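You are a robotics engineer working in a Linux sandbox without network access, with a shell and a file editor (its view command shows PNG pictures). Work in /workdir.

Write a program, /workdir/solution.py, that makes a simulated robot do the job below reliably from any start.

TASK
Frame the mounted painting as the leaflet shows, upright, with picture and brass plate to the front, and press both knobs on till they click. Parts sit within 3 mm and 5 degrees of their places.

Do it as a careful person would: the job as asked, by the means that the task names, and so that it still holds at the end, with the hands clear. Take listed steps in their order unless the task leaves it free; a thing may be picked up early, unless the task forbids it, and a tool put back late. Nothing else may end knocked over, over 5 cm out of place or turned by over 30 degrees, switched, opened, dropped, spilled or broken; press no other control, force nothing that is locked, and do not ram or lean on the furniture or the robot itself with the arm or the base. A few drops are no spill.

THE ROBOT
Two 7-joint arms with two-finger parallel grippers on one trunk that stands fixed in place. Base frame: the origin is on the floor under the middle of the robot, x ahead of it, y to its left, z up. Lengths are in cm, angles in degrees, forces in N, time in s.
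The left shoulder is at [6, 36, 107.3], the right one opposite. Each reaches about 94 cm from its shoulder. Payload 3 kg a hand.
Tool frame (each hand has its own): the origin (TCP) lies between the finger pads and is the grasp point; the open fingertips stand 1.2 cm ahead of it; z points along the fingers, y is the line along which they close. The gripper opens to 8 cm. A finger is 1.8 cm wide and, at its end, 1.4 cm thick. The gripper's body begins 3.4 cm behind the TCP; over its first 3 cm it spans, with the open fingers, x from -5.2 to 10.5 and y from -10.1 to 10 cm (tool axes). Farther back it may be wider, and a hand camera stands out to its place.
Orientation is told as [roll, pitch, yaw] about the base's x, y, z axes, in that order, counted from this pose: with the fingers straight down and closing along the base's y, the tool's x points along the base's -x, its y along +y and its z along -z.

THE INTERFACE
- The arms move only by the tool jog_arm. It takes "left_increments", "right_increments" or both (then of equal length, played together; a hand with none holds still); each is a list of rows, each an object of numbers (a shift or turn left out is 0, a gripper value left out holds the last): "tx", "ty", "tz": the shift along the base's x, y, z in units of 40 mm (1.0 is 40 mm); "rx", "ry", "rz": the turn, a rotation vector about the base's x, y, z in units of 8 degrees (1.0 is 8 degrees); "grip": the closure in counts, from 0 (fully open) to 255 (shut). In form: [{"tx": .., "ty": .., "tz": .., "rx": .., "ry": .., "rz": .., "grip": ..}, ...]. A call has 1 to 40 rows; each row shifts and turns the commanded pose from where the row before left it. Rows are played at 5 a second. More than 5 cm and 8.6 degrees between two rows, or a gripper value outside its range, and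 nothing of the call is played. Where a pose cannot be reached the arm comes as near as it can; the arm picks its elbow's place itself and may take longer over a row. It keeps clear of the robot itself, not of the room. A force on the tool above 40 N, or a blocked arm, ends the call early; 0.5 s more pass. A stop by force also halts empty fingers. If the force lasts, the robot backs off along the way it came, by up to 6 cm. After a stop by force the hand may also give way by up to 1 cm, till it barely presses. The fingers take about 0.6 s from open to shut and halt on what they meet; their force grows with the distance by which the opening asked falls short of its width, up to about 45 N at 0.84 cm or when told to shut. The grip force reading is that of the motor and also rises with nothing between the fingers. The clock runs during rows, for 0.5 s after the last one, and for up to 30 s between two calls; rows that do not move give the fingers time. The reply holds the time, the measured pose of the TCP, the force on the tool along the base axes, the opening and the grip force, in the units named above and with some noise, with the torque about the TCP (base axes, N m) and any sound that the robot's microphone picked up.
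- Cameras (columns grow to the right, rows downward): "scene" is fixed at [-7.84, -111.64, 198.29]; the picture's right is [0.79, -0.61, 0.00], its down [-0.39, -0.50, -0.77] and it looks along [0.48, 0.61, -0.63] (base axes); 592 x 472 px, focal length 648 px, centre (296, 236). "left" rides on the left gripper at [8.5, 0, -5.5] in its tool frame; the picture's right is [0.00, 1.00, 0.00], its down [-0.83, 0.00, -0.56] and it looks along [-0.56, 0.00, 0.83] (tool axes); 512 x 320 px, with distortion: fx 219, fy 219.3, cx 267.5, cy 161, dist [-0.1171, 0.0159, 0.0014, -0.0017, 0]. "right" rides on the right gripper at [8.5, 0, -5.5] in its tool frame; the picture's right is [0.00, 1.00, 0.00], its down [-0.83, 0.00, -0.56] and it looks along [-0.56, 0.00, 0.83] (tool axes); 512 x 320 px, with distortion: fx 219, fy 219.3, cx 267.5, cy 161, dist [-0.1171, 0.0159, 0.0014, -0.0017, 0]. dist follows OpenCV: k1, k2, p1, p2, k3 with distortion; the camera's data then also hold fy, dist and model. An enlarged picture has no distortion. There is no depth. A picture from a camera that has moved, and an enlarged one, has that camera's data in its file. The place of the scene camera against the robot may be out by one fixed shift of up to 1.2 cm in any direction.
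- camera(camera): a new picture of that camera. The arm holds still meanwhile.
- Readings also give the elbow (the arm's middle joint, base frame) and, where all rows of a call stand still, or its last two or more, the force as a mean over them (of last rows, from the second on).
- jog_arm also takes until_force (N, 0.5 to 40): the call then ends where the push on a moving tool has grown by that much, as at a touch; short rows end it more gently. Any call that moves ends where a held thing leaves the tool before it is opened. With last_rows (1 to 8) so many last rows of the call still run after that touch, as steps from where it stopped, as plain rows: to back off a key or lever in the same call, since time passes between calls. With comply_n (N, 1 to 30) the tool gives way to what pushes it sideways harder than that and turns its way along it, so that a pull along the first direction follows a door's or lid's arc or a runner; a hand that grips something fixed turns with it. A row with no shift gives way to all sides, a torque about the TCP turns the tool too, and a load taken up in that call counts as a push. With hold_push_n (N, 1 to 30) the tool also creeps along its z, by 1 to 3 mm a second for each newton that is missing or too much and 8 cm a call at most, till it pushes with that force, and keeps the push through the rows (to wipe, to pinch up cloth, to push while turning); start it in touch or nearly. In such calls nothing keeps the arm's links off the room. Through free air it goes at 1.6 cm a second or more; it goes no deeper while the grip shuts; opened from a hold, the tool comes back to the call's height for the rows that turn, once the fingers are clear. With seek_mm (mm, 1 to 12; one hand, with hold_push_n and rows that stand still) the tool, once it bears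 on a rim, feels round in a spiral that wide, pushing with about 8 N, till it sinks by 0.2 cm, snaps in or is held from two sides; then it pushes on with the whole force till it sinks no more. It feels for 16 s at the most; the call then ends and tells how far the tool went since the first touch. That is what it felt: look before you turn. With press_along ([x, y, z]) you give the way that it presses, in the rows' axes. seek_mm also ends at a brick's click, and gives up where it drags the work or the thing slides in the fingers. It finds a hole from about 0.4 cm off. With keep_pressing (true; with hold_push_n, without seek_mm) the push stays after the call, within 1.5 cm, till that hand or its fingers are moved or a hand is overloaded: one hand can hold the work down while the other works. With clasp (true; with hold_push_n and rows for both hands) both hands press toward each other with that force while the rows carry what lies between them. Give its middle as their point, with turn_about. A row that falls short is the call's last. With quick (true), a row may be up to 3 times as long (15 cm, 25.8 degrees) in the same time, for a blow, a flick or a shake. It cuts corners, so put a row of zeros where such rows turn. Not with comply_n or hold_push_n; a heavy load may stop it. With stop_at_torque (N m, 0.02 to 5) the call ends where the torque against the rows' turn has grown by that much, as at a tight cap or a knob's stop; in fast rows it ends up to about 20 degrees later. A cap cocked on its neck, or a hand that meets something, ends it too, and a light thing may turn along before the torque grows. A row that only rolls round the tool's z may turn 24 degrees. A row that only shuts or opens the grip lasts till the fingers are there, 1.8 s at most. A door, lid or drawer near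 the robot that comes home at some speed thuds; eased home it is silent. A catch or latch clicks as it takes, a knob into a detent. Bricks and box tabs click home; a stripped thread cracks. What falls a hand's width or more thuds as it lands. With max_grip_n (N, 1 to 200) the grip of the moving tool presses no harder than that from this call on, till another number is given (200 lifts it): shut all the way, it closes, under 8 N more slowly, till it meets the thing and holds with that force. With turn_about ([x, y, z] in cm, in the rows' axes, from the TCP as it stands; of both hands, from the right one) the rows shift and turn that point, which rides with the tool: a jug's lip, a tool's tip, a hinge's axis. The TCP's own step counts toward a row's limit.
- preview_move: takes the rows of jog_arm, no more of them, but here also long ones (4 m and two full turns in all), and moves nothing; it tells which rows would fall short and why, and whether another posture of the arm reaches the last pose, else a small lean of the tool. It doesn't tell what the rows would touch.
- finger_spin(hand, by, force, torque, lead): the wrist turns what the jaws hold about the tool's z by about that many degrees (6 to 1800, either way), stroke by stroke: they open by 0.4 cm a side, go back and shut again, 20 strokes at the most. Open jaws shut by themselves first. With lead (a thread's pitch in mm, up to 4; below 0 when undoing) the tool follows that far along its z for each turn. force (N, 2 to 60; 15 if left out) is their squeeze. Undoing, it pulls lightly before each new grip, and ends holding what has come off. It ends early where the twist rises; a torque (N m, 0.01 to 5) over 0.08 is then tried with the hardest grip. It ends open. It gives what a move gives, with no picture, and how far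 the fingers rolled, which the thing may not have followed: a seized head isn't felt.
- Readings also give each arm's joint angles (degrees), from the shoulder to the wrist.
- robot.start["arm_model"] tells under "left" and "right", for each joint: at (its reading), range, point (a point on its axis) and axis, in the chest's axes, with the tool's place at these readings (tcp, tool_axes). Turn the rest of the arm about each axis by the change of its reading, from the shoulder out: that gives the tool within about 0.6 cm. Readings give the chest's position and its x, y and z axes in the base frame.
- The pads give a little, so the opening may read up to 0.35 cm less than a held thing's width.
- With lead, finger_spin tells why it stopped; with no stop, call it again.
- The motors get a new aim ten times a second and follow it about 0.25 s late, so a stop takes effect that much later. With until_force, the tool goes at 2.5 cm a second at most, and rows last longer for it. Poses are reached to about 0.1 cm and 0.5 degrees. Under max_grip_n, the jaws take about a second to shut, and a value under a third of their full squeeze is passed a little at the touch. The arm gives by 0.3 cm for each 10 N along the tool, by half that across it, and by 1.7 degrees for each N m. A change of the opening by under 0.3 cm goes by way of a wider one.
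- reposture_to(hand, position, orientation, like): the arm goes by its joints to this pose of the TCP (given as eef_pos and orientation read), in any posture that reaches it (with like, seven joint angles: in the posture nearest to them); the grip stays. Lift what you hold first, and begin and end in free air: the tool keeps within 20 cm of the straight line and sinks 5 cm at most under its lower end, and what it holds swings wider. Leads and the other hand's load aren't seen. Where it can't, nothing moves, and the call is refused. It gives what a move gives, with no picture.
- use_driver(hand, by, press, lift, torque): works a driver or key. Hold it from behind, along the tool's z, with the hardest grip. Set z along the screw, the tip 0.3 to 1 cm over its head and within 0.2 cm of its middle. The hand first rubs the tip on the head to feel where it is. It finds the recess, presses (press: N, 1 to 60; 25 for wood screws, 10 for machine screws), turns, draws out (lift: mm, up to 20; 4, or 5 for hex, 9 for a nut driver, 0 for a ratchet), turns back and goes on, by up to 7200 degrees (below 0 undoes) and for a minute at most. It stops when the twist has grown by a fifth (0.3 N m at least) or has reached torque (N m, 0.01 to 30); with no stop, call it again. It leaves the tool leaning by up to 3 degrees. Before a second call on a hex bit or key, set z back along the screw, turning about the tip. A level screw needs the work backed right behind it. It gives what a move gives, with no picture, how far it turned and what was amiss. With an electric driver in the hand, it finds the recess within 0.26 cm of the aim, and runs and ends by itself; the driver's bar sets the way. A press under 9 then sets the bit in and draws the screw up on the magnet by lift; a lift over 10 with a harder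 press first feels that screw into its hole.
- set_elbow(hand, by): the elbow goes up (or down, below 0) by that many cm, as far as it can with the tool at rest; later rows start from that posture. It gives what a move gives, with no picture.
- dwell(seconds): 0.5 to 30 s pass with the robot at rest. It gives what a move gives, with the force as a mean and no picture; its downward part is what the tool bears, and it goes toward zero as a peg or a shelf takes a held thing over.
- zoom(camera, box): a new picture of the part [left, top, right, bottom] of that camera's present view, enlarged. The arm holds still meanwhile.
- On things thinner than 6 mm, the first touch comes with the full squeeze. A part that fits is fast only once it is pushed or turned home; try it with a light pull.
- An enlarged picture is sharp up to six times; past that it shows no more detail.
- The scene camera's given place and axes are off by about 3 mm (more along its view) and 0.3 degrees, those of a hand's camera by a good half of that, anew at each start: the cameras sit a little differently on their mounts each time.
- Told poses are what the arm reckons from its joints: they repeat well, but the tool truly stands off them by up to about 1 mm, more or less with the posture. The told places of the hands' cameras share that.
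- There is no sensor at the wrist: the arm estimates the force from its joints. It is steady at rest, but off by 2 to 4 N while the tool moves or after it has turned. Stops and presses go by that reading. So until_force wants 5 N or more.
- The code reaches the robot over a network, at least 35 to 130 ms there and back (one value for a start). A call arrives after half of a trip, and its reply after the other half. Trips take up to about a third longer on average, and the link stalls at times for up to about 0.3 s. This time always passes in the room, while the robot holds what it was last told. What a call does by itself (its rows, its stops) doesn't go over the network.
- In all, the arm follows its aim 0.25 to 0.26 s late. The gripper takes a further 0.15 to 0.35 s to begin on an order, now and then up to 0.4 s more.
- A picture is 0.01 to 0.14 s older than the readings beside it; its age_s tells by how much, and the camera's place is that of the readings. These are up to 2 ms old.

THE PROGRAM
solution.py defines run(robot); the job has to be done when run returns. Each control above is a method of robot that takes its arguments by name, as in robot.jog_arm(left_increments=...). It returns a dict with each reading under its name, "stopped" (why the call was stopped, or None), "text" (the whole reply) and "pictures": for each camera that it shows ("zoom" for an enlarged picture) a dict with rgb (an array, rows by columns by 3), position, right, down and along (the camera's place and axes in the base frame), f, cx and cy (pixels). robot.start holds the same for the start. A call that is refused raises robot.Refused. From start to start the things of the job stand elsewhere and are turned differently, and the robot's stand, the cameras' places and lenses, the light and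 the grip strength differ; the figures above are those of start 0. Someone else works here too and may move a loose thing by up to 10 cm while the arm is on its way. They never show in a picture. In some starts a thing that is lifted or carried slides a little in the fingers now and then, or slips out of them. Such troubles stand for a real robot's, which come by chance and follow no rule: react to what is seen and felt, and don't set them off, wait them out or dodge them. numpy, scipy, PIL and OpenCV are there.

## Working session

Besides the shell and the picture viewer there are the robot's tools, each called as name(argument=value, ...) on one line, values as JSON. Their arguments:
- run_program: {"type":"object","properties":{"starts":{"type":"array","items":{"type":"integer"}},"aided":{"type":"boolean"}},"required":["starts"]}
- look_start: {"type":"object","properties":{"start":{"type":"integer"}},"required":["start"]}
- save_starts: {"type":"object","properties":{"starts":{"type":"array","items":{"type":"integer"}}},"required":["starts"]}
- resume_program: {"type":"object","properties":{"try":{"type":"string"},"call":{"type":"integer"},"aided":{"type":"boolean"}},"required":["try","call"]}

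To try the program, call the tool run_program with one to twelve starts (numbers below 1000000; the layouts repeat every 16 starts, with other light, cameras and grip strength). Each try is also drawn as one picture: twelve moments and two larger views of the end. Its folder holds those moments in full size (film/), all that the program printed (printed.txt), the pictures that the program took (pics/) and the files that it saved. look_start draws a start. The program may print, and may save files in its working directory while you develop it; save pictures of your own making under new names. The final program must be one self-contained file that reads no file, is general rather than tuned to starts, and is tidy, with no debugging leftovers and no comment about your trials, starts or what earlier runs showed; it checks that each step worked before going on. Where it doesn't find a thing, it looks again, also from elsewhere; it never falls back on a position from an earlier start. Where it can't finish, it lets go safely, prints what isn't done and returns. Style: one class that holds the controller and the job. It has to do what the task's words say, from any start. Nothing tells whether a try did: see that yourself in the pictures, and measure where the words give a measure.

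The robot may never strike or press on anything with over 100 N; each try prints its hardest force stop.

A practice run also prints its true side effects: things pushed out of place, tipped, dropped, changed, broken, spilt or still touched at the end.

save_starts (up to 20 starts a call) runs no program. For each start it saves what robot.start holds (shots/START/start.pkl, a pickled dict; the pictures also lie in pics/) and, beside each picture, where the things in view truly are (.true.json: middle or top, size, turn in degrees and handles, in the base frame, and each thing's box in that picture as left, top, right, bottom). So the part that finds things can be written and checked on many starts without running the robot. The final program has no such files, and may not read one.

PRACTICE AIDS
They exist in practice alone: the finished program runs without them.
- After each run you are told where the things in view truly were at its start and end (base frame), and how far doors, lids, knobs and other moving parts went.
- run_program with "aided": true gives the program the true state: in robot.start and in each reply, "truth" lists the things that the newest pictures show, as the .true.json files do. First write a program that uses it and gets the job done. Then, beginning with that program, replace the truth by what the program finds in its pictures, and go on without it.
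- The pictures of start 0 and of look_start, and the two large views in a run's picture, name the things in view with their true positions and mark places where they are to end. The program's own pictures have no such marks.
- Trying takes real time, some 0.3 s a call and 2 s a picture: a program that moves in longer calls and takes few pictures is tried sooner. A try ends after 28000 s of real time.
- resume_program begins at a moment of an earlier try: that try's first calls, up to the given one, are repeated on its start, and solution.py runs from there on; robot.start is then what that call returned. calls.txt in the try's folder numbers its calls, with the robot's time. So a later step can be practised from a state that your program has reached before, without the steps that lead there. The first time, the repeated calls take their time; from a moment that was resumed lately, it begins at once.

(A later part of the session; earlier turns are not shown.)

```bash
cd /workdir/dev; cat geo.py
```

```text
"""Frames a painting with two arms: plinth, posts, four sheets, rail and knobs."""
import itertools
from types import SimpleNamespace

import cv2
import numpy as np
from scipy.spatial.transform import Rotation

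# Lengths are in cm and angles in degrees. A pose is a 4 x 4 matrix; a box is a
# pair (pose of its middle, half sizes).
HANDS = ("left", "right")
OTHER = {"left": "right", "right": "left"}
SIDE = {"left": 1, "right": -1}
X, Y, Z = np.eye(3)


def shift(x=0.0, y=0.0, z=0.0):
    pose = np.eye(4)
    pose[:3, 3] = x if np.ndim(x) else (x, y, z)
    return pose


def turn(axis, degrees):
    pose = np.eye(4)
    pose[:3, :3] = Rotation.from_rotvec(np.asarray(axis) * degrees, degrees=True).as_matrix()
    return pose


def placed(x, y, z, yaw=0.0):
    return shift(x, y, z) @ turn(Z, yaw)


def inverse(pose):
    back = np.eye(4)
    back[:3, :3] = pose[:3, :3].T
    back[:3, 3] = -pose[:3, :3].T @ pose[:3, 3]
    return back


def apply(pose, points):
    return np.asarray(points, float) @ pose[:3, :3].T + pose[:3, 3]


def unit(v):
    return v / np.maximum(np.linalg.norm(v, axis=-1, keepdims=True), 1e-9)


def difference(a, b):
    """Shift and turn (rotation vector, base axes) that lead from pose a to pose b."""
    spin = Rotation.from_matrix(b[:3, :3] @ a[:3, :3].T).as_rotvec(degrees=True)
    return b[:3, 3] - a[:3, 3], spin


def distance(a, b):
    return tuple(float(np.linalg.norm(d)) for d in difference(a, b))


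def between(a, b, share):
    step, spin = difference(a, b)
    pose = turn(spin, share) @ a
    pose[:3, 3] = a[:3, 3] + step * share
    return pose


def yaw_of(pose):
    return float(np.degrees(np.arctan2(pose[1, 0], pose[0, 0])))


def box(low, high):
    low, high = np.array(low, float), np.array(high, float)
    return shift((low + high) / 2), np.abs(high - low) / 2


def moved(pose, boxes):
    return [(pose @ middle, half) for middle, half in boxes]


def stacked(boxes):
    return np.array([b[0] for b in boxes]), np.array([b[1] for b in boxes])


def gaps(poses_a, halves_a, poses_b, halves_b):
    """For pairs of boxes, a lower bound of their distance (below 0: they overlap)."""
    ra, rb = poses_a[:, :3, :3], poses_b[:, :3, :3]
    r = np.einsum("nki,nkj->nij", ra, rb)
    t = np.einsum("nki,nk->ni", ra, poses_b[:, :3, 3] - poses_a[:, :3, 3])
    size = np.abs(r)
    out_a = np.abs(t) - halves_a - np.einsum("nij,nj->ni", size, halves_b)
    out_b = np.abs(np.einsum("nij,ni->nj", r, t)) - halves_b - np.einsum("nij,ni->nj", size, halves_a)
    gap = np.maximum(out_a.max(1), out_b.max(1))
    for out in (out_a, out_b):
        gap = np.where(gap > 0, np.maximum(gap, np.linalg.norm(np.maximum(out, 0), axis=1)), gap)
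    for i, j in itertools.product(range(3), repeat=2):
        i1, i2, j1, j2 = (i + 1) % 3, (i + 2) % 3, (j + 1) % 3, (j + 2) % 3
        length = np.sqrt(np.maximum(1 - r[:, i, j] ** 2, 1e-9))
        apart = (np.abs(t[:, i2] * r[:, i1, j] - t[:, i1] * r[:, i2, j])
                 - halves_a[:, i1] * size[:, i2, j] - halves_a[:, i2] * size[:, i1, j]
                 - halves_b[:, j1] * size[:, i, j2] - halves_b[:, j2] * size[:, i, j1])
        gap = np.where(length > 0.05, np.maximum(gap, apart / length), gap)
    return gap


def clearance(poses, halves, obstacles, far=8.0):
    """Least gap to the obstacles for each of N sets of boxes (poses: N x B x 4 x 4)."""
    least = np.full(len(poses), far)
    if obstacles:
        others, other_halves = stacked(obstacles)
        local = np.einsum("oki,nbok->nboi", others[:, :3, :3], poses[:, :, None, :3, 3] - others[:, :3, 3])
        outside = np.linalg.norm(np.maximum(np.abs(local) - other_halves, 0), axis=-1)
        n, b, o = np.nonzero(outside - np.linalg.norm(halves, axis=1)[:, None] < far)
        if len(n):
            np.minimum.at(least, n, gaps(poses[n, b], halves[b], others[o], other_halves[o]))
    return least


def box_clearance(frames, boxes, obstacles):
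    """Least gap to the obstacles of a rigid set of boxes at each of the frames."""
    middles, halves = stacked(boxes)
    return clearance(np.array(frames)[:, None] @ middles, halves, obstacles)


# ---------------------------------------------------------------- the robot

DOWN = turn(Y, 180)
CAMERA = shift(8.5, 0, -5.5) @ turn(Y, -34.1) @ turn(Z, 90)
PALM = [box((-2.8, -10.5, -6.0), (2.8, 10.5, -3.2)), box((-3.5, -10.6, -10.5), (3.5, 10.6, -6.0)),
        box((7.0, -2.0, -8.8), (11.3, 2.0, -4.2)), box((3, -1, -10.5), (8, 1, -6)),
        box((-5.6, -2.6, -9.0), (-2, 2.6, -4.1)), box((-5, -5, -16), (5, 5, -10.5))]
PEDESTAL = box((-40, -60, 0), (24, 60, 76))
SHOULDER = {hand: box((-8, 24 * SIDE[hand], 70), (17, 48 * SIDE[hand], 116)) for hand in HANDS}
EASY_POSTURE = np.array([15.0, 10, 5, 110, 0, 70, -45])


def finger_boxes(opening):
    half = opening / 2
    return [box((-0.95, side * a, low), (0.95, side * b, high)) for side in (1, -1)
            for a, b, low, high in ((half, half + 1.45, -0.9, 1.2), (half + 0.3, half + 2.7, -3.4, -0.9))]


def tool_pose(position, orientation):
    pose = shift(np.array(position))
    pose[:3, :3] = Rotation.from_euler("xyz", orientation, degrees=True).as_matrix() @ DOWN[:3, :3]
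    return pose


def arm_chain(reading, hand):
    """The arm's joint axes and link boxes in the base frame, at the model's joint angles."""
    model = reading["arm_model"][hand]
    chest = shift(np.array(reading["chest position"]))
    chest[:3, :3] = np.array(reading["chest axes"]).T
    points, axes = apply(chest, model["point"]), unit(np.array(model["axis"]) @ chest[:3, :3].T)
    tool = shift(np.array(model["tcp"]))
    tool[:3, :3] = Rotation.from_matrix(np.array(model["tool_axes"]).T).as_matrix()
    tool = chest @ tool

    def frame(origin, z, y):
        pose = shift(origin)
        y = unit(y - z * (y @ z))
        pose[:3, :3] = np.c_[np.cross(y, z), y, z]
        return pose

    reach = tool[:3, 2]
    upper = frame(points[1], unit(points[3] - points[1]), axes[3])
    fore = frame(points[4], axes[4] * np.sign(axes[4] @ (points[3] - points[4])), axes[5])
    wrist = frame(points[4], reach, np.cross(reach, tool[:3, 3] - points[4]))
    links = [(2, upper, box((-7, -10, 20), (7, 10, 39))),
             (4, fore, box((-6, -6, 16), (6, 6, 42))),
             (4, fore, box((-5.5, -6.5, -5.5), (5.5, 13.5, 18))),
             (5, wrist, box((-5.5, -5.5, -5.5), (13.8, 5.5, 6))),
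             (6, tool @ turn(Z, 45), box((-3.3, -9.3, -16), (3.3, 0, -10.7)))]
    return SimpleNamespace(at=np.array(model["at"]), limits=np.array(model["range"]), points=points, axes=axes,
                           tool=tool, links=[(j, pose @ b[0], b[1]) for j, pose, b in links])


def forward(chain, angles):
    """For N postures: how each of the seven links has moved (N x 7 x 4 x 4)."""
    change = np.radians(np.atleast_2d(angles) - chain.at)
    skew = np.cross(np.eye(3)[None], chain.axes[:, None])
    spins = np.eye(3) + np.sin(change)[..., None, None] * skew + (1 - np.cos(change))[..., None, None] * (skew @ skew)
    frames = np.zeros(change.shape + (4, 4))
    frames[..., :3, :3], frames[..., 3, 3] = spins, 1
    frames[..., :3, 3] = chain.points - (spins @ chain.points[..., None])[..., 0]
    for j in range(1, 7):
        frames[:, j] = frames[:, j - 1] @ frames[:, j]
    return frames


def arm_boxes(chain, angles, carried):
    """For N postures: the poses and half sizes of the arm's boxes and of those that the tool carries."""
    frames = forward(chain, angles)
    links = chain.links + [(6, chain.tool @ middle, half) for middle, half in carried]
    return (frames[:, [link[0] for link in links]] @ np.array([link[1] for link in links]),
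            np.array([link[2] for link in links]))


def solve_postures(chain, poses, seeds, rounds=45, relax=0.25):
    """Joint angles that put the tool at each pose, and whether each was reached."""
    angles = np.array(seeds, float)
    low, high = chain.limits[:, 0] + 9, chain.limits[:, 1] - 9
    low[3] = 38
    middle, span = (low + high) / 2, (high - low) / 2
    for left in range(rounds, -1, -1):
        frames = forward(chain, angles)
        tool = frames[:, 6] @ chain.tool
        spin = Rotation.from_matrix(poses[:, :3, :3] @ tool[:, :3, :3].transpose(0, 2, 1)).as_rotvec()
        error = np.c_[(poses[:, :3, 3] - tool[:, :3, 3]) / 40, spin]
        size = np.linalg.norm(error, axis=1, keepdims=True)
        if left == 0:
            return angles, size[:, 0] < 0.003
        axes = (frames[..., :3, :3] @ chain.axes[..., None])[..., 0]
        points = (frames[..., :3, :3] @ chain.points[..., None])[..., 0] + frames[..., :3, 3]
        jacobian = np.concatenate([np.cross(axes, tool[:, None, :3, 3] - points) / 40, axes], axis=2)
        normal = jacobian.transpose(0, 2, 1) @ jacobian + (1e-4 + 0.02 * size[..., None]) * np.eye(6)
        pull = -((angles - middle) / span) ** 7 - np.radians(angles - EASY_POSTURE) * [0.2, 0, 0.4, 0, 0, 0, 0]
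        pull *= relax if left > 6 else 0
        rest = error * np.minimum(1, 0.4 / np.maximum(size, 1e-9)) - (pull[:, None] @ jacobian)[:, 0]
        step = pull + (jacobian @ np.linalg.solve(normal, rest[..., None]))[..., 0]
        angles = np.clip(angles + np.degrees(step), low, high)


def posture_cost(chain, angles):
    """How near to the joints' ends, how stretched and how twisted the postures are."""
    room = np.minimum(angles - chain.limits[:, 0], chain.limits[:, 1] - angles)
    room[..., 3] = np.minimum(room[..., 3], angles[..., 3] - 30)
    twist = ((angles - EASY_POSTURE) / [120, 400, 90, 400, 130, 400, 400]) ** 2
    return (np.maximum(1 - room / 40, 0) ** 2).sum(-1) * 3 + twist.sum(-1)


# ---------------------------------------------------------------- the parts

def box_edges(middle, half, sharp=True):
    """Rows of: both ends of an edge, the normals of its two faces, and 1 if it shows as a crease."""
    rows = []
    for axis, a, b in itertools.product(range(3), (-1, 1), (-1, 1)):
        along, first, second = np.roll(middle[:3, :3].T, -axis, 0)
        sizes = np.roll(half, -axis)
        centre = middle[:3, 3] + a * sizes[1] * first + b * sizes[2] * second
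        rows.append(np.r_[centre - sizes[0] * along, centre + sizes[0] * along, a * first, b * second, sharp])
    return rows


def rim_edges(corners, normal):
    return [np.r_[a, b, normal, normal, 1] for a, b in zip(corners, np.roll(corners, -1, 0))]


def circle(radius, y, z, count=20):
    angle = np.linspace(0, 2 * np.pi, count, endpoint=False)
    return np.c_[radius * np.cos(angle), y + radius * np.sin(angle), np.full(count, z)]


def turned_edges(profile):
    """Edges of a body turned about z from (radius, z) pairs; they show only on its outline."""
    rings = np.array([circle(radius, 0, z) for radius, z in profile])
    ahead = np.roll(rings, -1, 1)
    normals = unit(np.cross(ahead[:-1] + ahead[1:] - rings[:-1] - rings[1:], rings[1:] - rings[:-1]))
    rows = []
    for i, k in itertools.product(range(len(profile) - 1), range(rings.shape[1])):
        rows.append(np.r_[rings[i, k], rings[i + 1, k], normals[i, k], normals[i, k - 1], 0])
        if i:
            rows.append(np.r_[rings[i, k], ahead[i, k], normals[i, k], normals[i - 1, k], 0])
    return rows


def rectangle(half_x, half_y, y, z):
    return np.array([(-half_x, y - half_y, z), (half_x, y - half_y, z), (half_x, y + half_y, z), (-half_x, y + half_y, z)])


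# A part's axes are those it has in the finished frame: x to the back, z up. A post's
# grooves face its +y. The plinth's origin is on its top, every other part's at its foot.
SOCKET_Y, PLINTH_HEIGHT = 6.9, 2.4
POST_HEIGHT, TENON, DOWEL = 18.0, 1.8, 2.2
SHEET_WIDTH, SHEET_HEIGHT, SLOT_FLOOR = 12.7, 17.8, 0.6
RAIL_HEIGHT, KNOB_HEIGHT = 1.4, 2.2
GROOVE_X = {"board": 0.99, "painting": 0.33, "mount": -0.33, "pane": -0.99}


def make_shapes():
    def shape(boxes, edges):
        return SimpleNamespace(boxes=boxes, edges=np.array(edges))

    plinth = box((-4, -10.5, -PLINTH_HEIGHT), (4, 10.5, 0))
    sockets = [e for y in (SOCKET_Y, -SOCKET_Y) for e in rim_edges(rectangle(1.14, 0.74, y, 0), Z)]
    post = box((-1.6, -1.1, 0), (1.6, 1.1, POST_HEIGHT))
    tenon = box((-1.1, -0.7, -TENON), (1.1, 0.7, 0))
    tip = POST_HEIGHT + DOWEL
    dowel = turned_edges([(0.4, POST_HEIGHT), (0.4, tip - 0.25), (0.28, tip), (0.01, tip)])
    unbroken = [e for e in box_edges(*post) if not (e[1] > 0 and e[4] > 0 and e[2] == e[5])]
    rail = box((-1.8, -8.8, 0), (1.8, 8.8, RAIL_HEIGHT))
    holes = [e for y in (SOCKET_Y, -SOCKET_Y) for e in rim_edges(circle(0.5, y, RAIL_HEIGHT, 12), Z)]
    knob = [(0.01, 0), (0.9, 0), (0.9, 1.1), (1.1, 1.5), (1.1, 1.75), (0.85, 2.0), (0.45, 2.16), (0.01, KNOB_HEIGHT)]
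    block = box((-3, -4, 0), (3, 4, 2.6))
    page = box((-0.1, -21, 0), (0.1, 21, 30.5))
    leaflet = moved(turn(Y, 30), [page, box((0.3, -21, 0), (24, 21, 30))])
    shapes = {
        "plinth": shape([plinth], box_edges(*plinth) + sockets),
        "post": shape([post, tenon, box((-0.3, -0.3, POST_HEIGHT), (0.3, 0.3, tip))],
                      unbroken + [e for e in box_edges(*tenon) if min(e[2], e[5]) < -1] + dowel),
        "rail": shape([rail], box_edges(*rail) + holes),
        "knob": shape([box((-1.0, -1.0, 0), (1.0, 1.0, KNOB_HEIGHT))], turned_edges(knob)),
        "block": shape([block], box_edges(*block)),
        "leaflet": shape(leaflet, box_edges(*leaflet[0], sharp=False)),
    }
    for name in GROOVE_X:
        half = 0.15 if name == "board" else 0.1
        sheet = box((-half, -SHEET_WIDTH / 2, 0), (half, SHEET_WIDTH / 2, SHEET_HEIGHT))
        shapes[name] = shape([sheet], box_edges(*sheet, sharp=False))
    return shapes


SHAPES = make_shapes()


def resting_poses(kind):
    """The ways in which a part can rest on the table, each with the size of its footprint."""
    if kind == "leaflet":
        return [(shift(-4), np.array([8, 42.0]))]
    if kind == "knob":
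        return [(np.eye(4), np.array([1.5, 1.5]))]
    turns = [np.eye(4)]
    if kind == "post":
        turns = [turn(Y, end) @ turn(Z, face) for end in (90, -90) for face in (0, 90)]
    middle, half = SHAPES[kind].boxes[0]
    sizes = [2 * np.abs(spin[:3, :3]) @ half for spin in turns]
    return [(shift(0, 0, size[2] / 2) @ spin @ inverse(middle), size[:2]) for spin, size in zip(turns, sizes)]


def new_part(kind, pose):
    return SimpleNamespace(kind=kind, pose=pose, holder=None, in_hand=None, seat=None, block=None)


def boxes_of(parts):
    return [b for part in parts for b in moved(part.pose, SHAPES[part.kind].boxes)]


def corners_of(boxes):
    signs = np.array(list(itertools.product((-1, 1), repeat=3)))
    return np.concatenate([apply(middle, signs * half) for middle, half in boxes])


def middle_of(part):
    return (part.pose @ SHAPES[part.kind].boxes[0][0])[:3, 3]


# ---------------------------------------------------------------- seeing

CELL = 0.25


def project(view, points):
    local = (points - view.pose[:3, 3]) @ view.pose[:3, :3]
    return local[..., :2] / np.maximum(local[..., 2:], 0.1) * view.focal + view.centre


def in_picture(view, pixels, border=0):
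    return ((pixels > border) & (pixels < np.array(view.rgb.shape[1::-1]) - 1 - border)).all(-1)


def sample(image, pixels):
    flat = pixels.reshape(-1, pixels.shape[-2], 2).astype(np.float32)
    values = cv2.remap(image, flat, None, cv2.INTER_LINEAR, borderMode=cv2.BORDER_REPLICATE)
    return values.reshape(pixels.shape[:-1] + image.shape[2:])


def hidden(eye, points, boxes, grow=0.0):
    """Which of the points lie behind one of the boxes as seen from the eye."""
    if not boxes or not len(points):
        return np.zeros(len(points), bool)
    poses, halves = stacked(boxes)
    halves = (halves + grow)[:, None]
    start = np.einsum("bki,bk->bi", poses[:, :3, :3], eye - poses[:, :3, 3])[:, None]
    ray = (points - eye) @ poses[:, :3, :3]
    ray[np.abs(ray) < 1e-9] = 1e-9
    a, b = (-halves - start) / ray, (halves - start) / ray
    enter, leave = np.minimum(a, b).max(-1), np.maximum(a, b).min(-1)
    return ((enter < leave) & (enter > 0) & (enter < 1)).any(0)


def edge_points(view, group, others, spacing=7.0):
    """Points on the visible edges of a group of parts, with the edges' directions and numbers."""
    eye = view.pose[:3, 3]
    ends, seen = [], []
    for part in group:
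        edges = SHAPES[part.kind].edges
        sight = unit(apply(inverse(part.pose), eye) - (edges[:, :3] + edges[:, 3:6]) / 2)
        first, second = (sight * edges[:, 6:9]).sum(1), (sight * edges[:, 9:12]).sum(1)
        seen.append((first * second <= 0) | ((edges[:, 12] > 0) & (np.minimum(first, second) > 0.12)))
        ends.append(apply(part.pose, edges[:, :6].reshape(-1, 2, 3)))
    ends = np.concatenate(ends)[np.concatenate(seen)]
    length = np.linalg.norm(np.diff(project(view, ends), axis=1)[:, 0], axis=1)
    counts = np.where(length > 1.5, np.clip(length / spacing, 1, 120), 0).astype(int)
    number = np.repeat(np.arange(len(ends)), counts)
    share = (np.arange(len(number)) - (np.cumsum(counts) - counts)[number] + 0.5) / counts[number]
    along = (ends[:, 1] - ends[:, 0])[number]
    points = ends[number, 0] + share[:, None] * along
    keep = in_picture(view, project(view, points), 4) & ((points - eye) @ view.pose[:3, 2] > 3)
    solid = [p for p in group + others if p.kind != "pane"]
    keep[keep] = ~(hidden(eye, points[keep], boxes_of([p for p in solid if p.kind != "knob"]), -0.04)
                   | hidden(eye, points[keep], view.robot, 0.15))
    return points[keep], unit(along[keep]), number[keep]


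def edge_normals(view, points, directions):
    pixels = project(view, points)
    tangent = unit(project(view, points + 0.01 * directions) - pixels + 1e-9)
    return pixels, tangent[..., ::-1] * [-1, 1]


def edge_offsets(view, pixels, normals, number, reach):
    """How far along its normal the likeliest picture edge lies from each pixel, and its strength."""
    steps = np.arange(-reach - 2, reach + 2.1, 0.5)
    line = pixels[:, None] + steps[:, None] * normals[:, None]
    beside = 2 * (normals[:, ::-1] * [-1, 1])[:, None]
    profile = sum(sample(view.lab, line + k * beside) for k in (-1, 0, 1)) / 3
    slope = np.linalg.norm(profile[:, 2:] - profile[:, :-2], axis=-1)
    same = (number[1:] == number[:-1])[:, None]
    pooled = slope.copy()
    pooled[1:] += 0.5 * np.where(same, slope[:-1], slope[1:])
    pooled[:-1] += 0.5 * np.where(same, slope[1:], slope[:-1])
    pooled[[0, -1]] += 0.5 * slope[[0, -1]]
    before, here, after = pooled[:, :-2] / 2, pooled[:, 1:-1] / 2, pooled[:, 2:] / 2
    steps = steps[2:-2]
    merit = np.where((here > before) & (here >= after), here / (here + 3), 0) * np.exp(-0.7 * (steps / reach) ** 2)
    rows, best = np.arange(len(merit)), merit.argmax(1)
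    before, here, after = before[rows, best], here[rows, best], after[rows, best]
    offsets = steps[best] + 0.25 * np.clip((after - before) / np.maximum(2 * here - before - after, 1e-6), -1, 1)
    return offsets, np.where(merit[rows, best] > 0, here, 0)


def edge_field(view, blur):
    """The picture's edges as a blurred field of doubled gradient angles."""
    dx, dy = (cv2.Sobel(view.lab, cv2.CV_32F, k, 1 - k) / 8 for k in (1, 0))
    xx, yy, xy = (dx * dx).sum(-1), (dy * dy).sum(-1), (dx * dy).sum(-1)
    return cv2.GaussianBlur(np.dstack([xx - yy, 2 * xy]) / (xx + yy + 2.5)[..., None], (0, 0), blur)


def move_group(group, motion):
    for part in group:
        part.pose = motion @ part.pose


def search(views, group, others, motions, grain):
    """Moves the group by that one of the motions which lays its edges best on the pictures' edges."""
    scores = np.zeros(len(motions))
    for view in views:
        points, directions, _ = edge_points(view, group, others, 10.0)
        if len(points) < 5:
            continue
        field = edge_field(view, max(1.0, grain * view.focal / np.median(np.linalg.norm(points - view.pose[:3, 3], axis=1))))
        spins = motions[:, :3, :3].transpose(0, 2, 1)
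        pixels, normals = edge_normals(view, points @ spins + motions[:, None, :3, 3], directions @ spins)
        doubled = np.stack([normals[..., 0] ** 2 - normals[..., 1] ** 2, 2 * normals[..., 0] * normals[..., 1]], -1)
        scores += ((sample(field, pixels) * doubled).sum(-1) * in_picture(view, pixels)).sum(1)
    move_group(group, motions[scores.argmax()])


def plane_motions(frame, reach, step, swing, swing_step):
    """Shifts along a frame's x and y with turns about its z, as motions in the base frame."""
    offsets = np.arange(-reach, reach + 1e-6, step)
    shifts = np.array([shift(x, y) for x in offsets for y in offsets])
    turns = np.array([turn(Z, a) for a in np.arange(-swing, swing + 1e-6, swing_step)])
    return frame @ (shifts[:, None] @ turns).reshape(-1, 4, 4) @ inverse(frame)


def small_motion(vector):
    return shift(vector[:3]) @ turn(vector[3:6], np.degrees(1))


def fit(views, bodies, others, camera_slack=(0.0, 0.0, 0.0), reaches=(9, 6, 4, 3, 2.5, 2.5)):
    """Lays the edges of rigid groups of parts on the pictures' edges by least squares.

    A body is (group, frame, slack): how far the group may shift along and turn about the
    frame's axes. camera_slack tells how far each camera may shift, turn and change its focal
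    length. Returns, for each body, the share of its edge points that lie on an edge and their
    number, and each camera's change.
    """
    cameras = sorted({view.camera for view in views})
    slack = [np.r_[body[2][:3], np.radians(body[2][3:])] for body in bodies]
    slack += [np.r_[[camera_slack[0]] * 3, [np.radians(camera_slack[1])] * 3, camera_slack[2]]] * len(cameras)
    stiffness = 1 / np.maximum(np.concatenate(slack), 1e-6) ** 2
    total = np.zeros(len(stiffness))
    everything = [part for body in bodies for part in body[0]] + others
    for reach in reaches:
        rows, misses, weights, tallies = [], [], [], np.zeros((len(bodies), 2))
        for view, (b, (group, frame, _)) in itertools.product(views, enumerate(bodies)):
            rest = [part for part in everything if not any(part is member for member in group)]
            points, directions, number = edge_points(view, group, rest)
            if len(points) < 2:
                continue
            pixels, normals = edge_normals(view, points, directions)
            offsets, strength = edge_offsets(view, pixels, normals, number, reach)
            local = apply(inverse(view.pose), points)
            scale = view.focal / local[:, 2:]
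            outward = ((pixels - view.centre) * normals).sum(1, keepdims=True)
            slope = np.c_[normals * scale, -outward / local[:, 2:]]
            in_frame = slope @ view.pose[:3, :3].T @ frame[:3, :3]
            row = np.zeros((len(points), len(total)))
            row[:, 6 * b:6 * b + 6] = np.c_[in_frame, np.cross(apply(inverse(frame), points), in_frame)]
            first = 6 * len(bodies) + 7 * cameras.index(view.camera)
            row[:, first:first + 7] = np.c_[-slope, -np.cross(local, slope), outward]
            variance = (0.3 ** 2 + (0.02 * scale[:, 0]) ** 2) * np.maximum(1, np.bincount(number)[number] / 5)
            rows.append(row)
            misses.append(offsets)
            weights.append(np.clip(strength - 0.7, 0, 2.5) / 2.5 / variance)
            tallies[b] += ((strength > 1.0) & (np.abs(offsets) < np.maximum(1.5, 0.04 * scale[:, 0]))).sum(), len(points)
        if not rows:
            break
        rows, misses, weights = np.concatenate(rows), np.concatenate(misses), np.concatenate(weights)
        step = np.zeros(len(total))
        for width in (1.0, 0.5, 0.35, 0.3):
            weight = weights / (1 + ((misses - rows @ step) / (width * reach)) ** 2) ** 2
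            step = np.linalg.solve(rows.T @ (rows * weight[:, None]) + np.diag(stiffness),
                                   rows.T @ (misses * weight) - stiffness * total)
        total += step
        for b, (group, frame, _) in enumerate(bodies):
            move_group(group, frame @ small_motion(step[6 * b:6 * b + 6]) @ inverse(frame))
        for view in views:
            change = step[6 * len(bodies) + 7 * cameras.index(view.camera):][:7]
            view.pose, view.focal = view.pose @ small_motion(change), view.focal * (1 + change[6])
    matches = [(found / max(count, 1), int(count)) for found, count in tallies]
    return matches, dict(zip(cameras, total[6 * len(bodies):].reshape(-1, 7)))


def make_view(camera, picture, robot_boxes, error=np.eye(4), focal_scale=1.0):
    pose = shift(np.array(picture["position"]))
    pose[:3, :3] = Rotation.from_matrix(np.c_[picture["right"], picture["down"], picture["along"]]).as_matrix()
    view = SimpleNamespace(camera=camera, rgb=np.asarray(picture["rgb"]), pose=pose @ error, robot=robot_boxes,
                           focal=picture["f"] * focal_scale, centre=np.array([picture["cx"], picture["cy"]]) - 0.5)
    return develop(view)


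def develop(view):
    smooth = cv2.GaussianBlur(view.rgb.astype(np.float32) / 255, (0, 0), 0.8)
    view.lab = cv2.cvtColor(smooth, cv2.COLOR_RGB2Lab) * np.float32([0.8, 1, 1])
    view.tint = np.log((smooth[..., 1:2] + 0.04) / (smooth[..., ::2] + 0.04))
    return view


def look_up(view, image, points):
    """The image's values where the points show, and which of the points are in the picture."""
    pixels = project(view, points)
    column, row = (np.clip(pixels[..., k].round(), 0, image.shape[1 - k] - 1).astype(int) for k in (0, 1))
    return image[row, column], in_picture(view, pixels) & ((points - view.pose[:3, 3]) @ view.pose[:3, 2] > 1)


def lattice(middle, half, step):
    """Evenly spread points in a box."""
    axes = [np.linspace(-h, h, 2 * int(h / step) + 1) if h >= step else [0.0] for h in half]
    return apply(middle, np.stack(np.meshgrid(*axes, indexing="ij"), -1))


def footprint(plan, covered, size, yaws, ring=1.0):
    """How well, and where, a rectangle best fits a covered patch of a plan of the table."""
    centre, found = plan[len(plan) // 2, plan.shape[1] // 2], []
    inner, outer = (tuple(2 * int(s / CELL / 2) + 1 for s in size[::-1] + grow) for grow in (-0.2, 2 * ring + 0.5))
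    share = np.prod(inner) / np.prod(outer)
    reach = np.linalg.norm(plan[0, 0] - centre)
    square = lattice(np.eye(4), (reach, reach, 0), CELL)[:, :, 0, :2].astype(np.float32)
    for yaw in yaws:
        spots = square @ turn(Z, yaw)[:2, :2].T.astype(np.float32) + np.float32(centre[:2])
        turned = sample(covered, (spots - np.float32(plan[0, 0, :2]))[..., ::-1] / CELL)
        inside = cv2.blur(turned, inner)
        score = 3 * inside - 2 - (cv2.blur(turned, outer) - share * inside) / (1 - share)
        best = np.unravel_index(score.argmax(), score.shape)
        found.append((float(score[best]), placed(*spots[best], 0, yaw)))
    return max(found, key=lambda entry: entry[0])
```

```bash
cd /workdir/dev; sed -n 1,420p ctl.py
```

```text
# ---------------------------------------------------------------- grasps

def top_grasp(height, yaw, lean=0.0):
    """The tool from above in a part's axes; at yaw +-90 the fingers close along the part's x."""
    return shift(0, 0, height) @ turn(X, lean) @ turn(Z, yaw) @ DOWN


def seating_grasps(kind):
    """Grasps with which a part can be put in its place, each with a penalty."""
    if kind == "knob":
        return [(top_grasp(1.55, yaw), 0.0) for yaw in range(0, 360, 30)]
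    if kind == "rail":
        return [(top_grasp(1.5, yaw), 0.0) for yaw in (90, -90)]
    height = POST_HEIGHT - 0.6 if kind == "post" else SHEET_HEIGHT - 1.0
    return [(top_grasp(height, yaw, lean), abs(lean) / 8) for yaw in (90, -90) for lean in (0, 12, -12)]


def side_grasps(kind):
    """Grasps that leave the top of a post or sheet free for the other hand."""
    if kind == "post":
        return [(shift(0, 0, z) @ turn(Z, face) @ top_grasp(0, yaw, 90 + lean) @ shift(0, 0, -0.45),
                 abs(z - 8.5) / 4 + abs(lean) / 25)
                for z in (1.5, 3.5, 5.5, 7, 8.5, 10.5, 12.5) for face in (0, 90, 180, 270)
                for yaw in (90, -90) for lean in (0, 15, -15, 30, -30)]
    if kind in GROOVE_X:
        return [(shift(0, side * (SHEET_WIDTH / 2 - 1.4), 0) @ top_grasp(z, yaw, -side * lean), abs(z - 9) / 8)
                for side in (1, -1) for z in (6, 9, 12, 15) for yaw in (90, -90) for lean in (30, 45, 60, 75, 90)]
    return []


def grasp_width(kind, grasp):
    return 2.2 if kind == "knob" else 2 * float(np.abs(grasp[:3, 1]) @ SHAPES[kind].boxes[0][1])


def leaving_room(kind, grasps, others):
    """Those of the grasps beside which a second hand can take the part with one of the others."""
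    def hand(grasp):
        return moved(grasp, PALM + finger_boxes(grasp_width(kind, grasp) + 2.5))

    second = np.array([stacked(hand(other))[0] for other, _ in others])
    halves = stacked(hand(others[0][0]))[1]
    return [(grasp, penalty) for grasp, penalty in grasps if clearance(second, halves, hand(grasp)).max() > 2.0]


REST = {hand: placed(46, 40 * SIDE[hand], 120) @ DOWN for hand in HANDS}
JOINT_LEVER = np.radians([75, 75, 45, 55, 25, 35, 15])
ON_TABLE = np.array([0.5, 0.5, 0, 0, 0, 4])
IN_SLOT = np.array([0.5, 0.5, 0, 0, 1, 4])
BETWEEN_PADS = np.array([0.5, 0.08, 0.5, 0.6, 4, 0.6])
ARM_SLACK = (0.06, 0.06, 0.0)


class Framer:
    """Controls the robot and does the job. A step that goes wrong raises RuntimeError."""

    def __init__(self, robot):
        self.robot, self.reading = robot, robot.start
        self.chain = {hand: arm_chain(robot.start, hand) for hand in HANDS}
        self.lens = {hand: robot.start["pictures"][hand] for hand in HANDS}
        self.camera_error = {hand: np.eye(4) for hand in HANDS}
        self.focal_scale = dict.fromkeys(HANDS, 1.0)
        self.table_low, self.table_high = np.array([54.0, -95, 70]), np.array([125.0, 43, 75])
        self.table_tint = {}
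        self.parts, self.unknown = [], []
        self.random = np.random.default_rng(0)
        self.clicked = False

    # ------------------------------------------------------------ state

    def send(self, control, **arguments):
        reply = getattr(self.robot, control)(**arguments)
        if "left_eef_pos" in reply:
            self.reading = reply
            self.clicked |= "click" in reply["text"].lower()
            for part in self.parts:
                if part.holder:
                    part.pose = self.tool(part.holder) @ part.in_hand
        return reply

    def tool(self, hand):
        return tool_pose(self.reading[f"{hand}_eef_pos"], self.reading[f"{hand}_orientation"])

    def angles(self, hand):
        return np.array(self.reading[f"{hand}_joint angles"])

    def opening(self, hand):
        return self.reading[f"{hand}_grip_width"]

    def load(self, hand):
        return next((part for part in self.parts if part.holder == hand), None)

    def all_of(self, *kinds):
        return [part for part in self.parts if part.kind in kinds]

    def but(self, group):
        return [part for part in self.parts if not any(part is member for member in group)]

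    @property
    def plinth(self):
        return self.all_of("plinth")[0]

    @property
    def frame(self):
        return [self.plinth] + [part for part in self.parts if part.seat is not None]

    def hand_boxes(self, hand, opening=None, loaded=True):
        """The boxes of a hand, and of what it holds, in the tool's axes."""
        boxes = PALM + finger_boxes(self.opening(hand) if opening is None else opening)
        part = self.load(hand)
        return boxes + moved(part.in_hand, SHAPES[part.kind].boxes) if part and loaded else boxes

    def whole_arm(self, hand, angles=None, opening=None):
        angles = self.angles(hand) if angles is None else angles
        poses, halves = arm_boxes(self.chain[hand], angles, self.hand_boxes(hand, opening, loaded=False))
        return list(zip(poses[0], halves))

    def obstacles(self, hand, ignore=(), other_arm=True):
        parts = [part for part in self.but(ignore) if part.holder != hand]
        fixed = [box(self.table_low, self.table_high), PEDESTAL, SHOULDER[OTHER[hand]]] + self.unknown
        return fixed + boxes_of(parts) + (self.whole_arm(OTHER[hand]) if other_arm else [])

    def check_loads(self):
        for hand in HANDS:
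            part = self.load(hand)
            if part and self.opening(hand) < 0.3 * grasp_width(part.kind, inverse(part.in_hand)):
                part.holder = None
                raise RuntimeError(f"the {part.kind} slipped out of the {hand} hand")

    # ------------------------------------------------------------ planning

    def plans(self, hand, routes, carried, obstacles, penalty=None, margin=0.15, most=120):
        """The routes (lists of tool poses) that the arm can follow freely, the cheapest first."""
        routes, chain = np.array(routes), self.chain[hand]
        if not len(routes):
            return []
        penalty = np.zeros(len(routes)) if penalty is None else np.array(penalty, float)
        wrist = routes[:, :, :3, 3] - 20.7 * routes[:, :, :3, 2] - chain.points[0]
        index = np.nonzero(np.linalg.norm(wrist, axis=-1).max(1) < 81)[0]
        index = index[np.argsort(penalty[index], kind="stable")]
        free = []
        for first in range(0, len(index), most):
            batch = index[first:first + most]
            room = box_clearance(routes[batch].reshape(-1, 4, 4), carried, obstacles)
            free += list(batch[room.reshape(len(batch), -1).min(1) > margin])
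            if len(free) >= most:
                break
        if not free:
            return []
        seeds = [self.angles(hand)] + [np.r_[EASY_POSTURE[:6], roll] for roll in (-140, -45, 50)]
        index = np.repeat(free, len(seeds))
        angles, steps = np.tile(seeds, (len(free), 1)), []
        for k in range(routes.shape[1]):
            angles, reached = solve_postures(chain, routes[index, k], angles, *((10, 0.0) if k else ()))
            index, angles, steps = index[reached], angles[reached], [s[reached] for s in steps + [angles]]
            if not len(index):
                return []
        steps = np.stack(steps, 1)
        poses, halves = arm_boxes(chain, steps.reshape(-1, 7), carried)
        links = len(chain.links)
        room = np.minimum(clearance(poses[:, :links], halves[:links], obstacles) - 0.5,
                          clearance(poses[:, links:links + len(PALM)], halves[links:links + len(PALM)], obstacles))
        room = room.reshape(len(index), -1).min(1)
        travel = np.abs(steps[:, -1] - self.angles(hand)).max(1) / 300
        cost = penalty[index] + posture_cost(chain, steps).max(1) + 1.2 * np.maximum(1.5 - room, 0) + travel
        found = {}
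        for i in np.argsort(cost):
            if room[i] > margin:
                found.setdefault(index[i], SimpleNamespace(hand=hand, index=index[i], route=routes[index[i]],
                                                           angles=steps[i], cost=cost[i]))
        return list(found.values())

    def joint_path(self, hand, goal):
        """Postures from the present one to the goal, joined by free straight lines."""
        chain, start = self.chain[hand], self.angles(hand)
        carried, obstacles, part = self.hand_boxes(hand), self.obstacles(hand), self.load(hand)

        def room(angles):
            poses, halves = arm_boxes(chain, angles, carried)
            least = clearance(poses, halves, obstacles, 3.0)
            if part:
                least = np.minimum(least, poses[:, -len(SHAPES[part.kind].boxes), 0, 3] - self.table_low[0])
            return least

        ends = np.minimum(room(np.array([start, goal])), 2.0) - 0.15

        def advance(a, b):
            """How far the arm gets on the straight line from posture a to b, and whether it arrives."""
            line = np.linspace(a, b, int(np.abs(b - a) @ JOINT_LEVER / 2.5) + 2)
            need = np.minimum(ends[0] + 0.04 * np.abs(line - start) @ JOINT_LEVER,
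                              ends[1] + 0.04 * np.abs(line - goal) @ JOINT_LEVER)
            blocked = np.nonzero(room(line) < np.minimum(need, 1.8))[0]
            return (line[max(blocked[0] - 2, 0)], False) if len(blocked) else (b, True)

        def grow(tree, target):
            branch = min(tree, key=lambda branch: np.linalg.norm((branch[-1] - target) * JOINT_LEVER))
            reached, arrived = advance(branch[-1], target)
            tree.append(branch + [reached])
            return arrived

        if advance(start, goal)[1]:
            return [goal]
        tools = forward(chain, [start, goal])[:, 6] @ chain.tool
        lifts = np.array([shift(x, y * SIDE[hand], z) for x, y in ((0, 0), (-6, 0), (0, 15)) for z in (8, 16, 24, 0)])
        raised = solve_postures(chain, (lifts @ tools[:, None]).reshape(-1, 4, 4),
                                np.repeat([start, goal], len(lifts), 0), 15, 0.0)[0].reshape(2, -1, 7)
        trees = [[start]], [[goal]]
        for k in range(500):
            this, pick = k % 2, k // 2
            if pick < len(lifts):
                target = raised[this, pick]
            else:
                share, (a, b) = self.random.uniform(), self.random.integers(len(lifts), size=2)
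                target = raised[0, a] * share + raised[1, b] * (1 - share)
                target += self.random.normal(0, [7, 7, 7, 7, 14, 14, 20]) * (1 + k / 150)
            grow(trees[this], np.clip(target, chain.limits[:, 0] + 9, chain.limits[:, 1] - 9))
            if grow(trees[1 - this], trees[this][-1][-1]):
                corners, path = trees[0][-1] + trees[1][-1][-2::-1], [start]
                while len(corners) > 1:
                    corners = corners[next((i for i in range(len(corners) - 1, 1, -1) if advance(corners[0], corners[i])[1]), 1):]
                    path.append(corners[0])
                return path[1:]
        raise RuntimeError(f"the {hand} arm finds no free way")

    # ------------------------------------------------------------ moving

    def travel(self, hand, goal):
        """Brings an arm through free air into a posture."""
        chain, start = self.chain[hand], self.angles(hand)
        if np.abs(goal - start).max() < 1:
            return
        for corner in self.joint_path(hand, goal):
            pieces = int((np.abs(corner - start) / [40, 30, 40, 40, 60, 50, 90]).max()) + 1
            for angles in np.linspace(start, corner, pieces + 1)[1:]:
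                way = forward(chain, np.linspace(self.angles(hand), angles, 5)[1:])[:, 6] @ chain.tool
                turns = Rotation.from_matrix((way[-1] @ inverse(DOWN))[:3, :3]).as_euler("xyz", degrees=True)
                try:
                    reply = self.send("reposture_to", hand=hand, position=way[-1][:3, 3].tolist(),
                                      orientation=turns.tolist(), like=angles.tolist())
                except self.robot.Refused:
                    reply = self.glide(hand, *way)
                self.check_loads()
                if reply["stopped"] or distance(self.tool(hand), way[-1])[0] > 1.0:
                    raise RuntimeError(f"the {hand} arm was stopped on its way")
            start = corner

    def glide(self, hand, *poses, step=2.0, hold=0, **options):
        """Moves the tool along straight lines through the poses."""
        rows, here = [], self.tool(hand)
        for pose in poses:
            offset, spin = difference(here, pose)
            count = int(max(np.linalg.norm(offset) / step, np.linalg.norm(spin) / min(3 * step, 7))) + 1
            values = np.r_[offset / 4, spin / 8] / count
            rows += [dict(zip(("tx", "ty", "tz", "rx", "ry", "rz"), values.tolist()))] * count
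            here = pose
        rows += [{"tx": 0.0}] * hold
        for first in range(0, len(rows), 40):
            reply = self.send("jog_arm", **{f"{hand}_increments": rows[first:first + 40]}, **options)
            if reply["stopped"]:
                break
        self.check_loads()
        return reply

    def nudge(self, hand, offset, **options):
        return self.glide(hand, shift(np.array(offset, float)) @ self.tool(hand), **options)

    def set_opening(self, hand, width):
        if width == 0 or abs(width - self.opening(hand)) > 0.3:
            self.send("jog_arm", **{f"{hand}_increments": [{"grip": int(round(255 * (1 - min(width, 8) / 8)))}]})

    def settle(self, hand, goal, tip, tolerance=0.035):
        """Moves the tool to the goal, and works off the joints' play at a point in the tool's axes."""
        self.glide(hand, goal, step=1.0, hold=1)
        if distance(self.tool(hand), goal)[1] > 0.45:
            self.glide(hand, goal, hold=1)
        for _ in range(6):
            miss = (apply(goal, tip) - apply(self.tool(hand), tip)) * [1, 1, 0]
            if np.abs(miss).max() < tolerance:
                break
            self.nudge(hand, 0.7 * miss, hold=1)

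    def rest(self, hand):
        if self.load(hand) is None and distance(self.tool(hand), REST[hand])[0] > 2:
            self.travel(hand, solve_postures(self.chain[hand], REST[hand][None], [np.r_[EASY_POSTURE[:6], 0]])[0][0])

    # ------------------------------------------------------------ looking

    def look_at(self, hand, points, toward, reach, spread=20.0, subject=(), stay=False):
        """Brings a hand's camera where it sees the points from about the given direction."""
        centre, toward = points.mean(0), unit(np.array(toward, float))
        across = unit(np.cross(toward, X if abs(toward[0]) < 0.7 else Z))
        blocking = boxes_of([p for p in self.but(subject) if p.kind != "pane"]) + self.whole_arm(OTHER[hand])
        poses, penalty = [], []
        for off, around in [(0, 0)] + list(itertools.product((spread / 2, spread), range(0, 360, 60))):
            way = apply(turn(toward, around) @ turn(across, off), toward)
            for scale in (1.0, 1.25):
                eye = shift(centre + way * reach * scale)
                sideways = unit(np.cross(way, np.cross(across, way)))
                eye[:3, :3] = np.c_[sideways, np.cross(-way, sideways), -way]
                unseen = hidden(eye[:3, 3], points, blocking).mean()
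                for roll in range(0, 360, 30):
                    camera = eye @ turn(Z, roll) @ turn(X, -11)
                    local = apply(inverse(camera), points)
                    spot = local[:, :2] / np.maximum(local[:, 2:], 0.1)
                    outside = ((np.abs(spot[:, 0]) > 1.1) | (spot[:, 1] < -0.72) | (spot[:, 1] > 0.25)).mean()
                    poses.append(camera @ inverse(CAMERA))
                    penalty.append(off / spread + 3 * (scale - 1) + 6 * unseen + 4 * outside)
        found = self.plans(hand, np.array(poses)[:, None], self.hand_boxes(hand, 8), self.obstacles(hand),
                           penalty, margin=2.0, most=150)
        if not found:
            raise RuntimeError(f"the {hand} camera finds no place to look from")
        self.travel(hand, found[0].angles[0])
        self.set_opening(hand, 8)

    def photo(self, hand, points=None, border=1.0):
        """An enlarged picture of the points, or of all that the hand's camera sees."""
        lens = self.lens[hand]
        size = np.array(lens["rgb"].shape[1::-1], float)
        low, high = np.zeros(2), size
        if points is not None:
            local = apply(inverse(self.tool(hand) @ CAMERA), points)
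            local[:, 2] = np.maximum(local[:, 2], 0.6 * np.linalg.norm(local[:, :2], axis=1))
            matrix = np.array([[lens["f"], 0, lens["cx"]], [0, lens["f"], lens["cy"]], [0, 0, 1]])
            pixels = cv2.projectPoints(local, np.zeros(3), np.zeros(3), matrix, np.array(lens["dist"], float))[0][:, 0]
            pad = border * lens["f"] / local[:, 2:]
            low, high = np.clip((pixels - pad).min(0), 0, size), np.clip((pixels + pad).max(0), 0, size)
            half = np.maximum((high - low) / 2, size / 12)
            middle = np.clip((low + high) / 2, half, size - half)
            low, high = middle - half, middle + half
        reply = self.send("zoom", camera=hand, box=np.r_[low, high].round().astype(int).tolist())
        robot = moved(self.tool(hand), finger_boxes(self.opening(hand)) + PALM[:2]) + self.whole_arm(OTHER[hand])
        return make_view(hand, reply["pictures"]["zoom"], robot, self.camera_error[hand], self.focal_scale[hand])

    def measure(self, views, bodies, camera_slack=(0, 0, 0), **options):
        return fit(views, bodies, self.but([part for body in bodies for part in body[0]]), camera_slack, **options)

    def group_of(self, part):
        """The parts that stand or lie together with this one."""
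        return self.frame if part.kind == "plinth" else [part] + ([part.block] if part.block else [])

    def body(self, part):
        """A part on the table as a body for fitting."""
        if part.block:
            return self.group_of(part), part.pose, IN_SLOT
        return self.group_of(part), shift(middle_of(part)), ON_TABLE

    def misfit(self, group, views):
        """The area by which the outline of a group on the table differs from what the pictures show."""
        middle, half = boxes_of([group[0].block or group[0]])[0]
        reach = np.linalg.norm(half) + 2
        spots = lattice(shift(*middle[:2, 3], self.table_high[2]), (reach, reach, 0), 0.4).reshape(-1, 3)
        outside = (np.abs(apply(inverse(middle), spots + 0.6 * Z)) - half).max(1)
        on_table = ((spots[:, :2] > self.table_low[:2] + 2.2) & (spots[:, :2] < self.table_high[:2] - 2.2)).all(1)
        inner, around = spots[outside < -0.35] + 0.6 * Z, spots[(outside < 1.6) & on_table]
        if not len(inner) or not len(around):
            return 0.0
        wrong = []
        for view in views:
            bare = self.mask(view)
            missing, inside = look_up(view, bare, inner)
            if inside.mean() > 0.3:
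                clear, shown = look_up(view, bare, around)
                shown &= ~hidden(view.pose[:3, 3], around, boxes_of(self.but(group) + group) + view.robot, 0.45)
                wrong.append(0.16 * (missing[inside].sum() + (1 - clear[shown]).sum()))
        return float(np.median(wrong)) if wrong else 99.0

    def match(self, part, views, reach=1.5, swing=9):
        """Fits a part on the table to the pictures; returns how well it fits, from 0 to 1."""
        group, spot = self.group_of(part), shift(middle_of(part))
        search(views, group, self.but(group), plane_motions(spot, reach, 0.25, swing, 1.5), 0.15)
        share, count = self.measure(views, [self.body(part)])[0][0]
        return share * min(1, count / 20) / (1 + (self.misfit(group, views) / 1.5) ** 2)

    def refind(self, part, views, reach=1.5):
        """Updates where a part on the table is; raises if the pictures don't show it near there."""
        before = part.pose
        if self.match(part, views, reach, 0 if part.kind == "knob" else 9) < 0.4:
            move_group(self.group_of(part), before @ inverse(part.pose))
            raise RuntimeError(f"the {part.kind} is not where it was")

    def calibrate(self):
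        """Finds how the hands' cameras really sit, from pictures of the plinth from several sides."""
        views, points = [], corners_of(boxes_of([self.plinth]))
        for hand in HANDS:
            self.rest(OTHER[hand])
            for toward, reach in (((-0.7, 0, 1), 22), ((0.1, 0.8 * SIDE[hand], 1), 26), ((0.25, 0, 1), 34)):
                self.look_at(hand, points, toward, reach, 12, [self.plinth])
                views.append(self.photo(hand, points))
        slack = np.array([0.5, 0.5, 0.2, 0.03, 0.03, 2])
        matches, changes = self.measure(views, [([self.plinth], self.plinth.pose, slack)], (0.3, 0.25, 0.003),
                                        reaches=(16, 12, 9, 6, 4, 3, 2.5, 2.5))
        if matches[0][0] < 0.6:
            raise RuntimeError("the pictures of the plinth don't agree")
        for hand, change in changes.items():
            self.camera_error[hand] = self.camera_error[hand] @ small_motion(change)
            self.focal_scale[hand] *= 1 + change[6]

    def inspect_load(self, part, views, wide=True):
        """Measures how a held part sits between the fingers, and where the frame stands if it shows."""
        tool = self.tool(part.holder)
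        if wide:
            pads = tool @ turn(X, 90)
            search(views, [part], self.but([part]), plane_motions(pads, 1.8, 0.3, 21, 1.0), 0.2)
        match = self.measure(views, [([part], tool, BETWEEN_PADS)])[0][0]
        part.in_hand = inverse(tool) @ part.pose
        return match

    # ------------------------------------------------------------ taking and giving

    def close_on(self, hand, part, grasp):
        """Shuts the fingers on a part and tells whether they hold something of its width."""
        self.set_opening(hand, 0)
        width = grasp_width(part.kind, grasp)
        return max(0.3 * width, width - 0.45) < self.opening(hand) < width + 0.25

    def take_hold(self, hand, part, grasp):
        """Notes that the hand holds the part, which the flat pads have squared and centred."""
        actual = inverse(part.pose) @ self.tool(hand)
        axis = np.round(grasp[:3, 1]) if part.kind != "knob" else actual[:3, 1]
```

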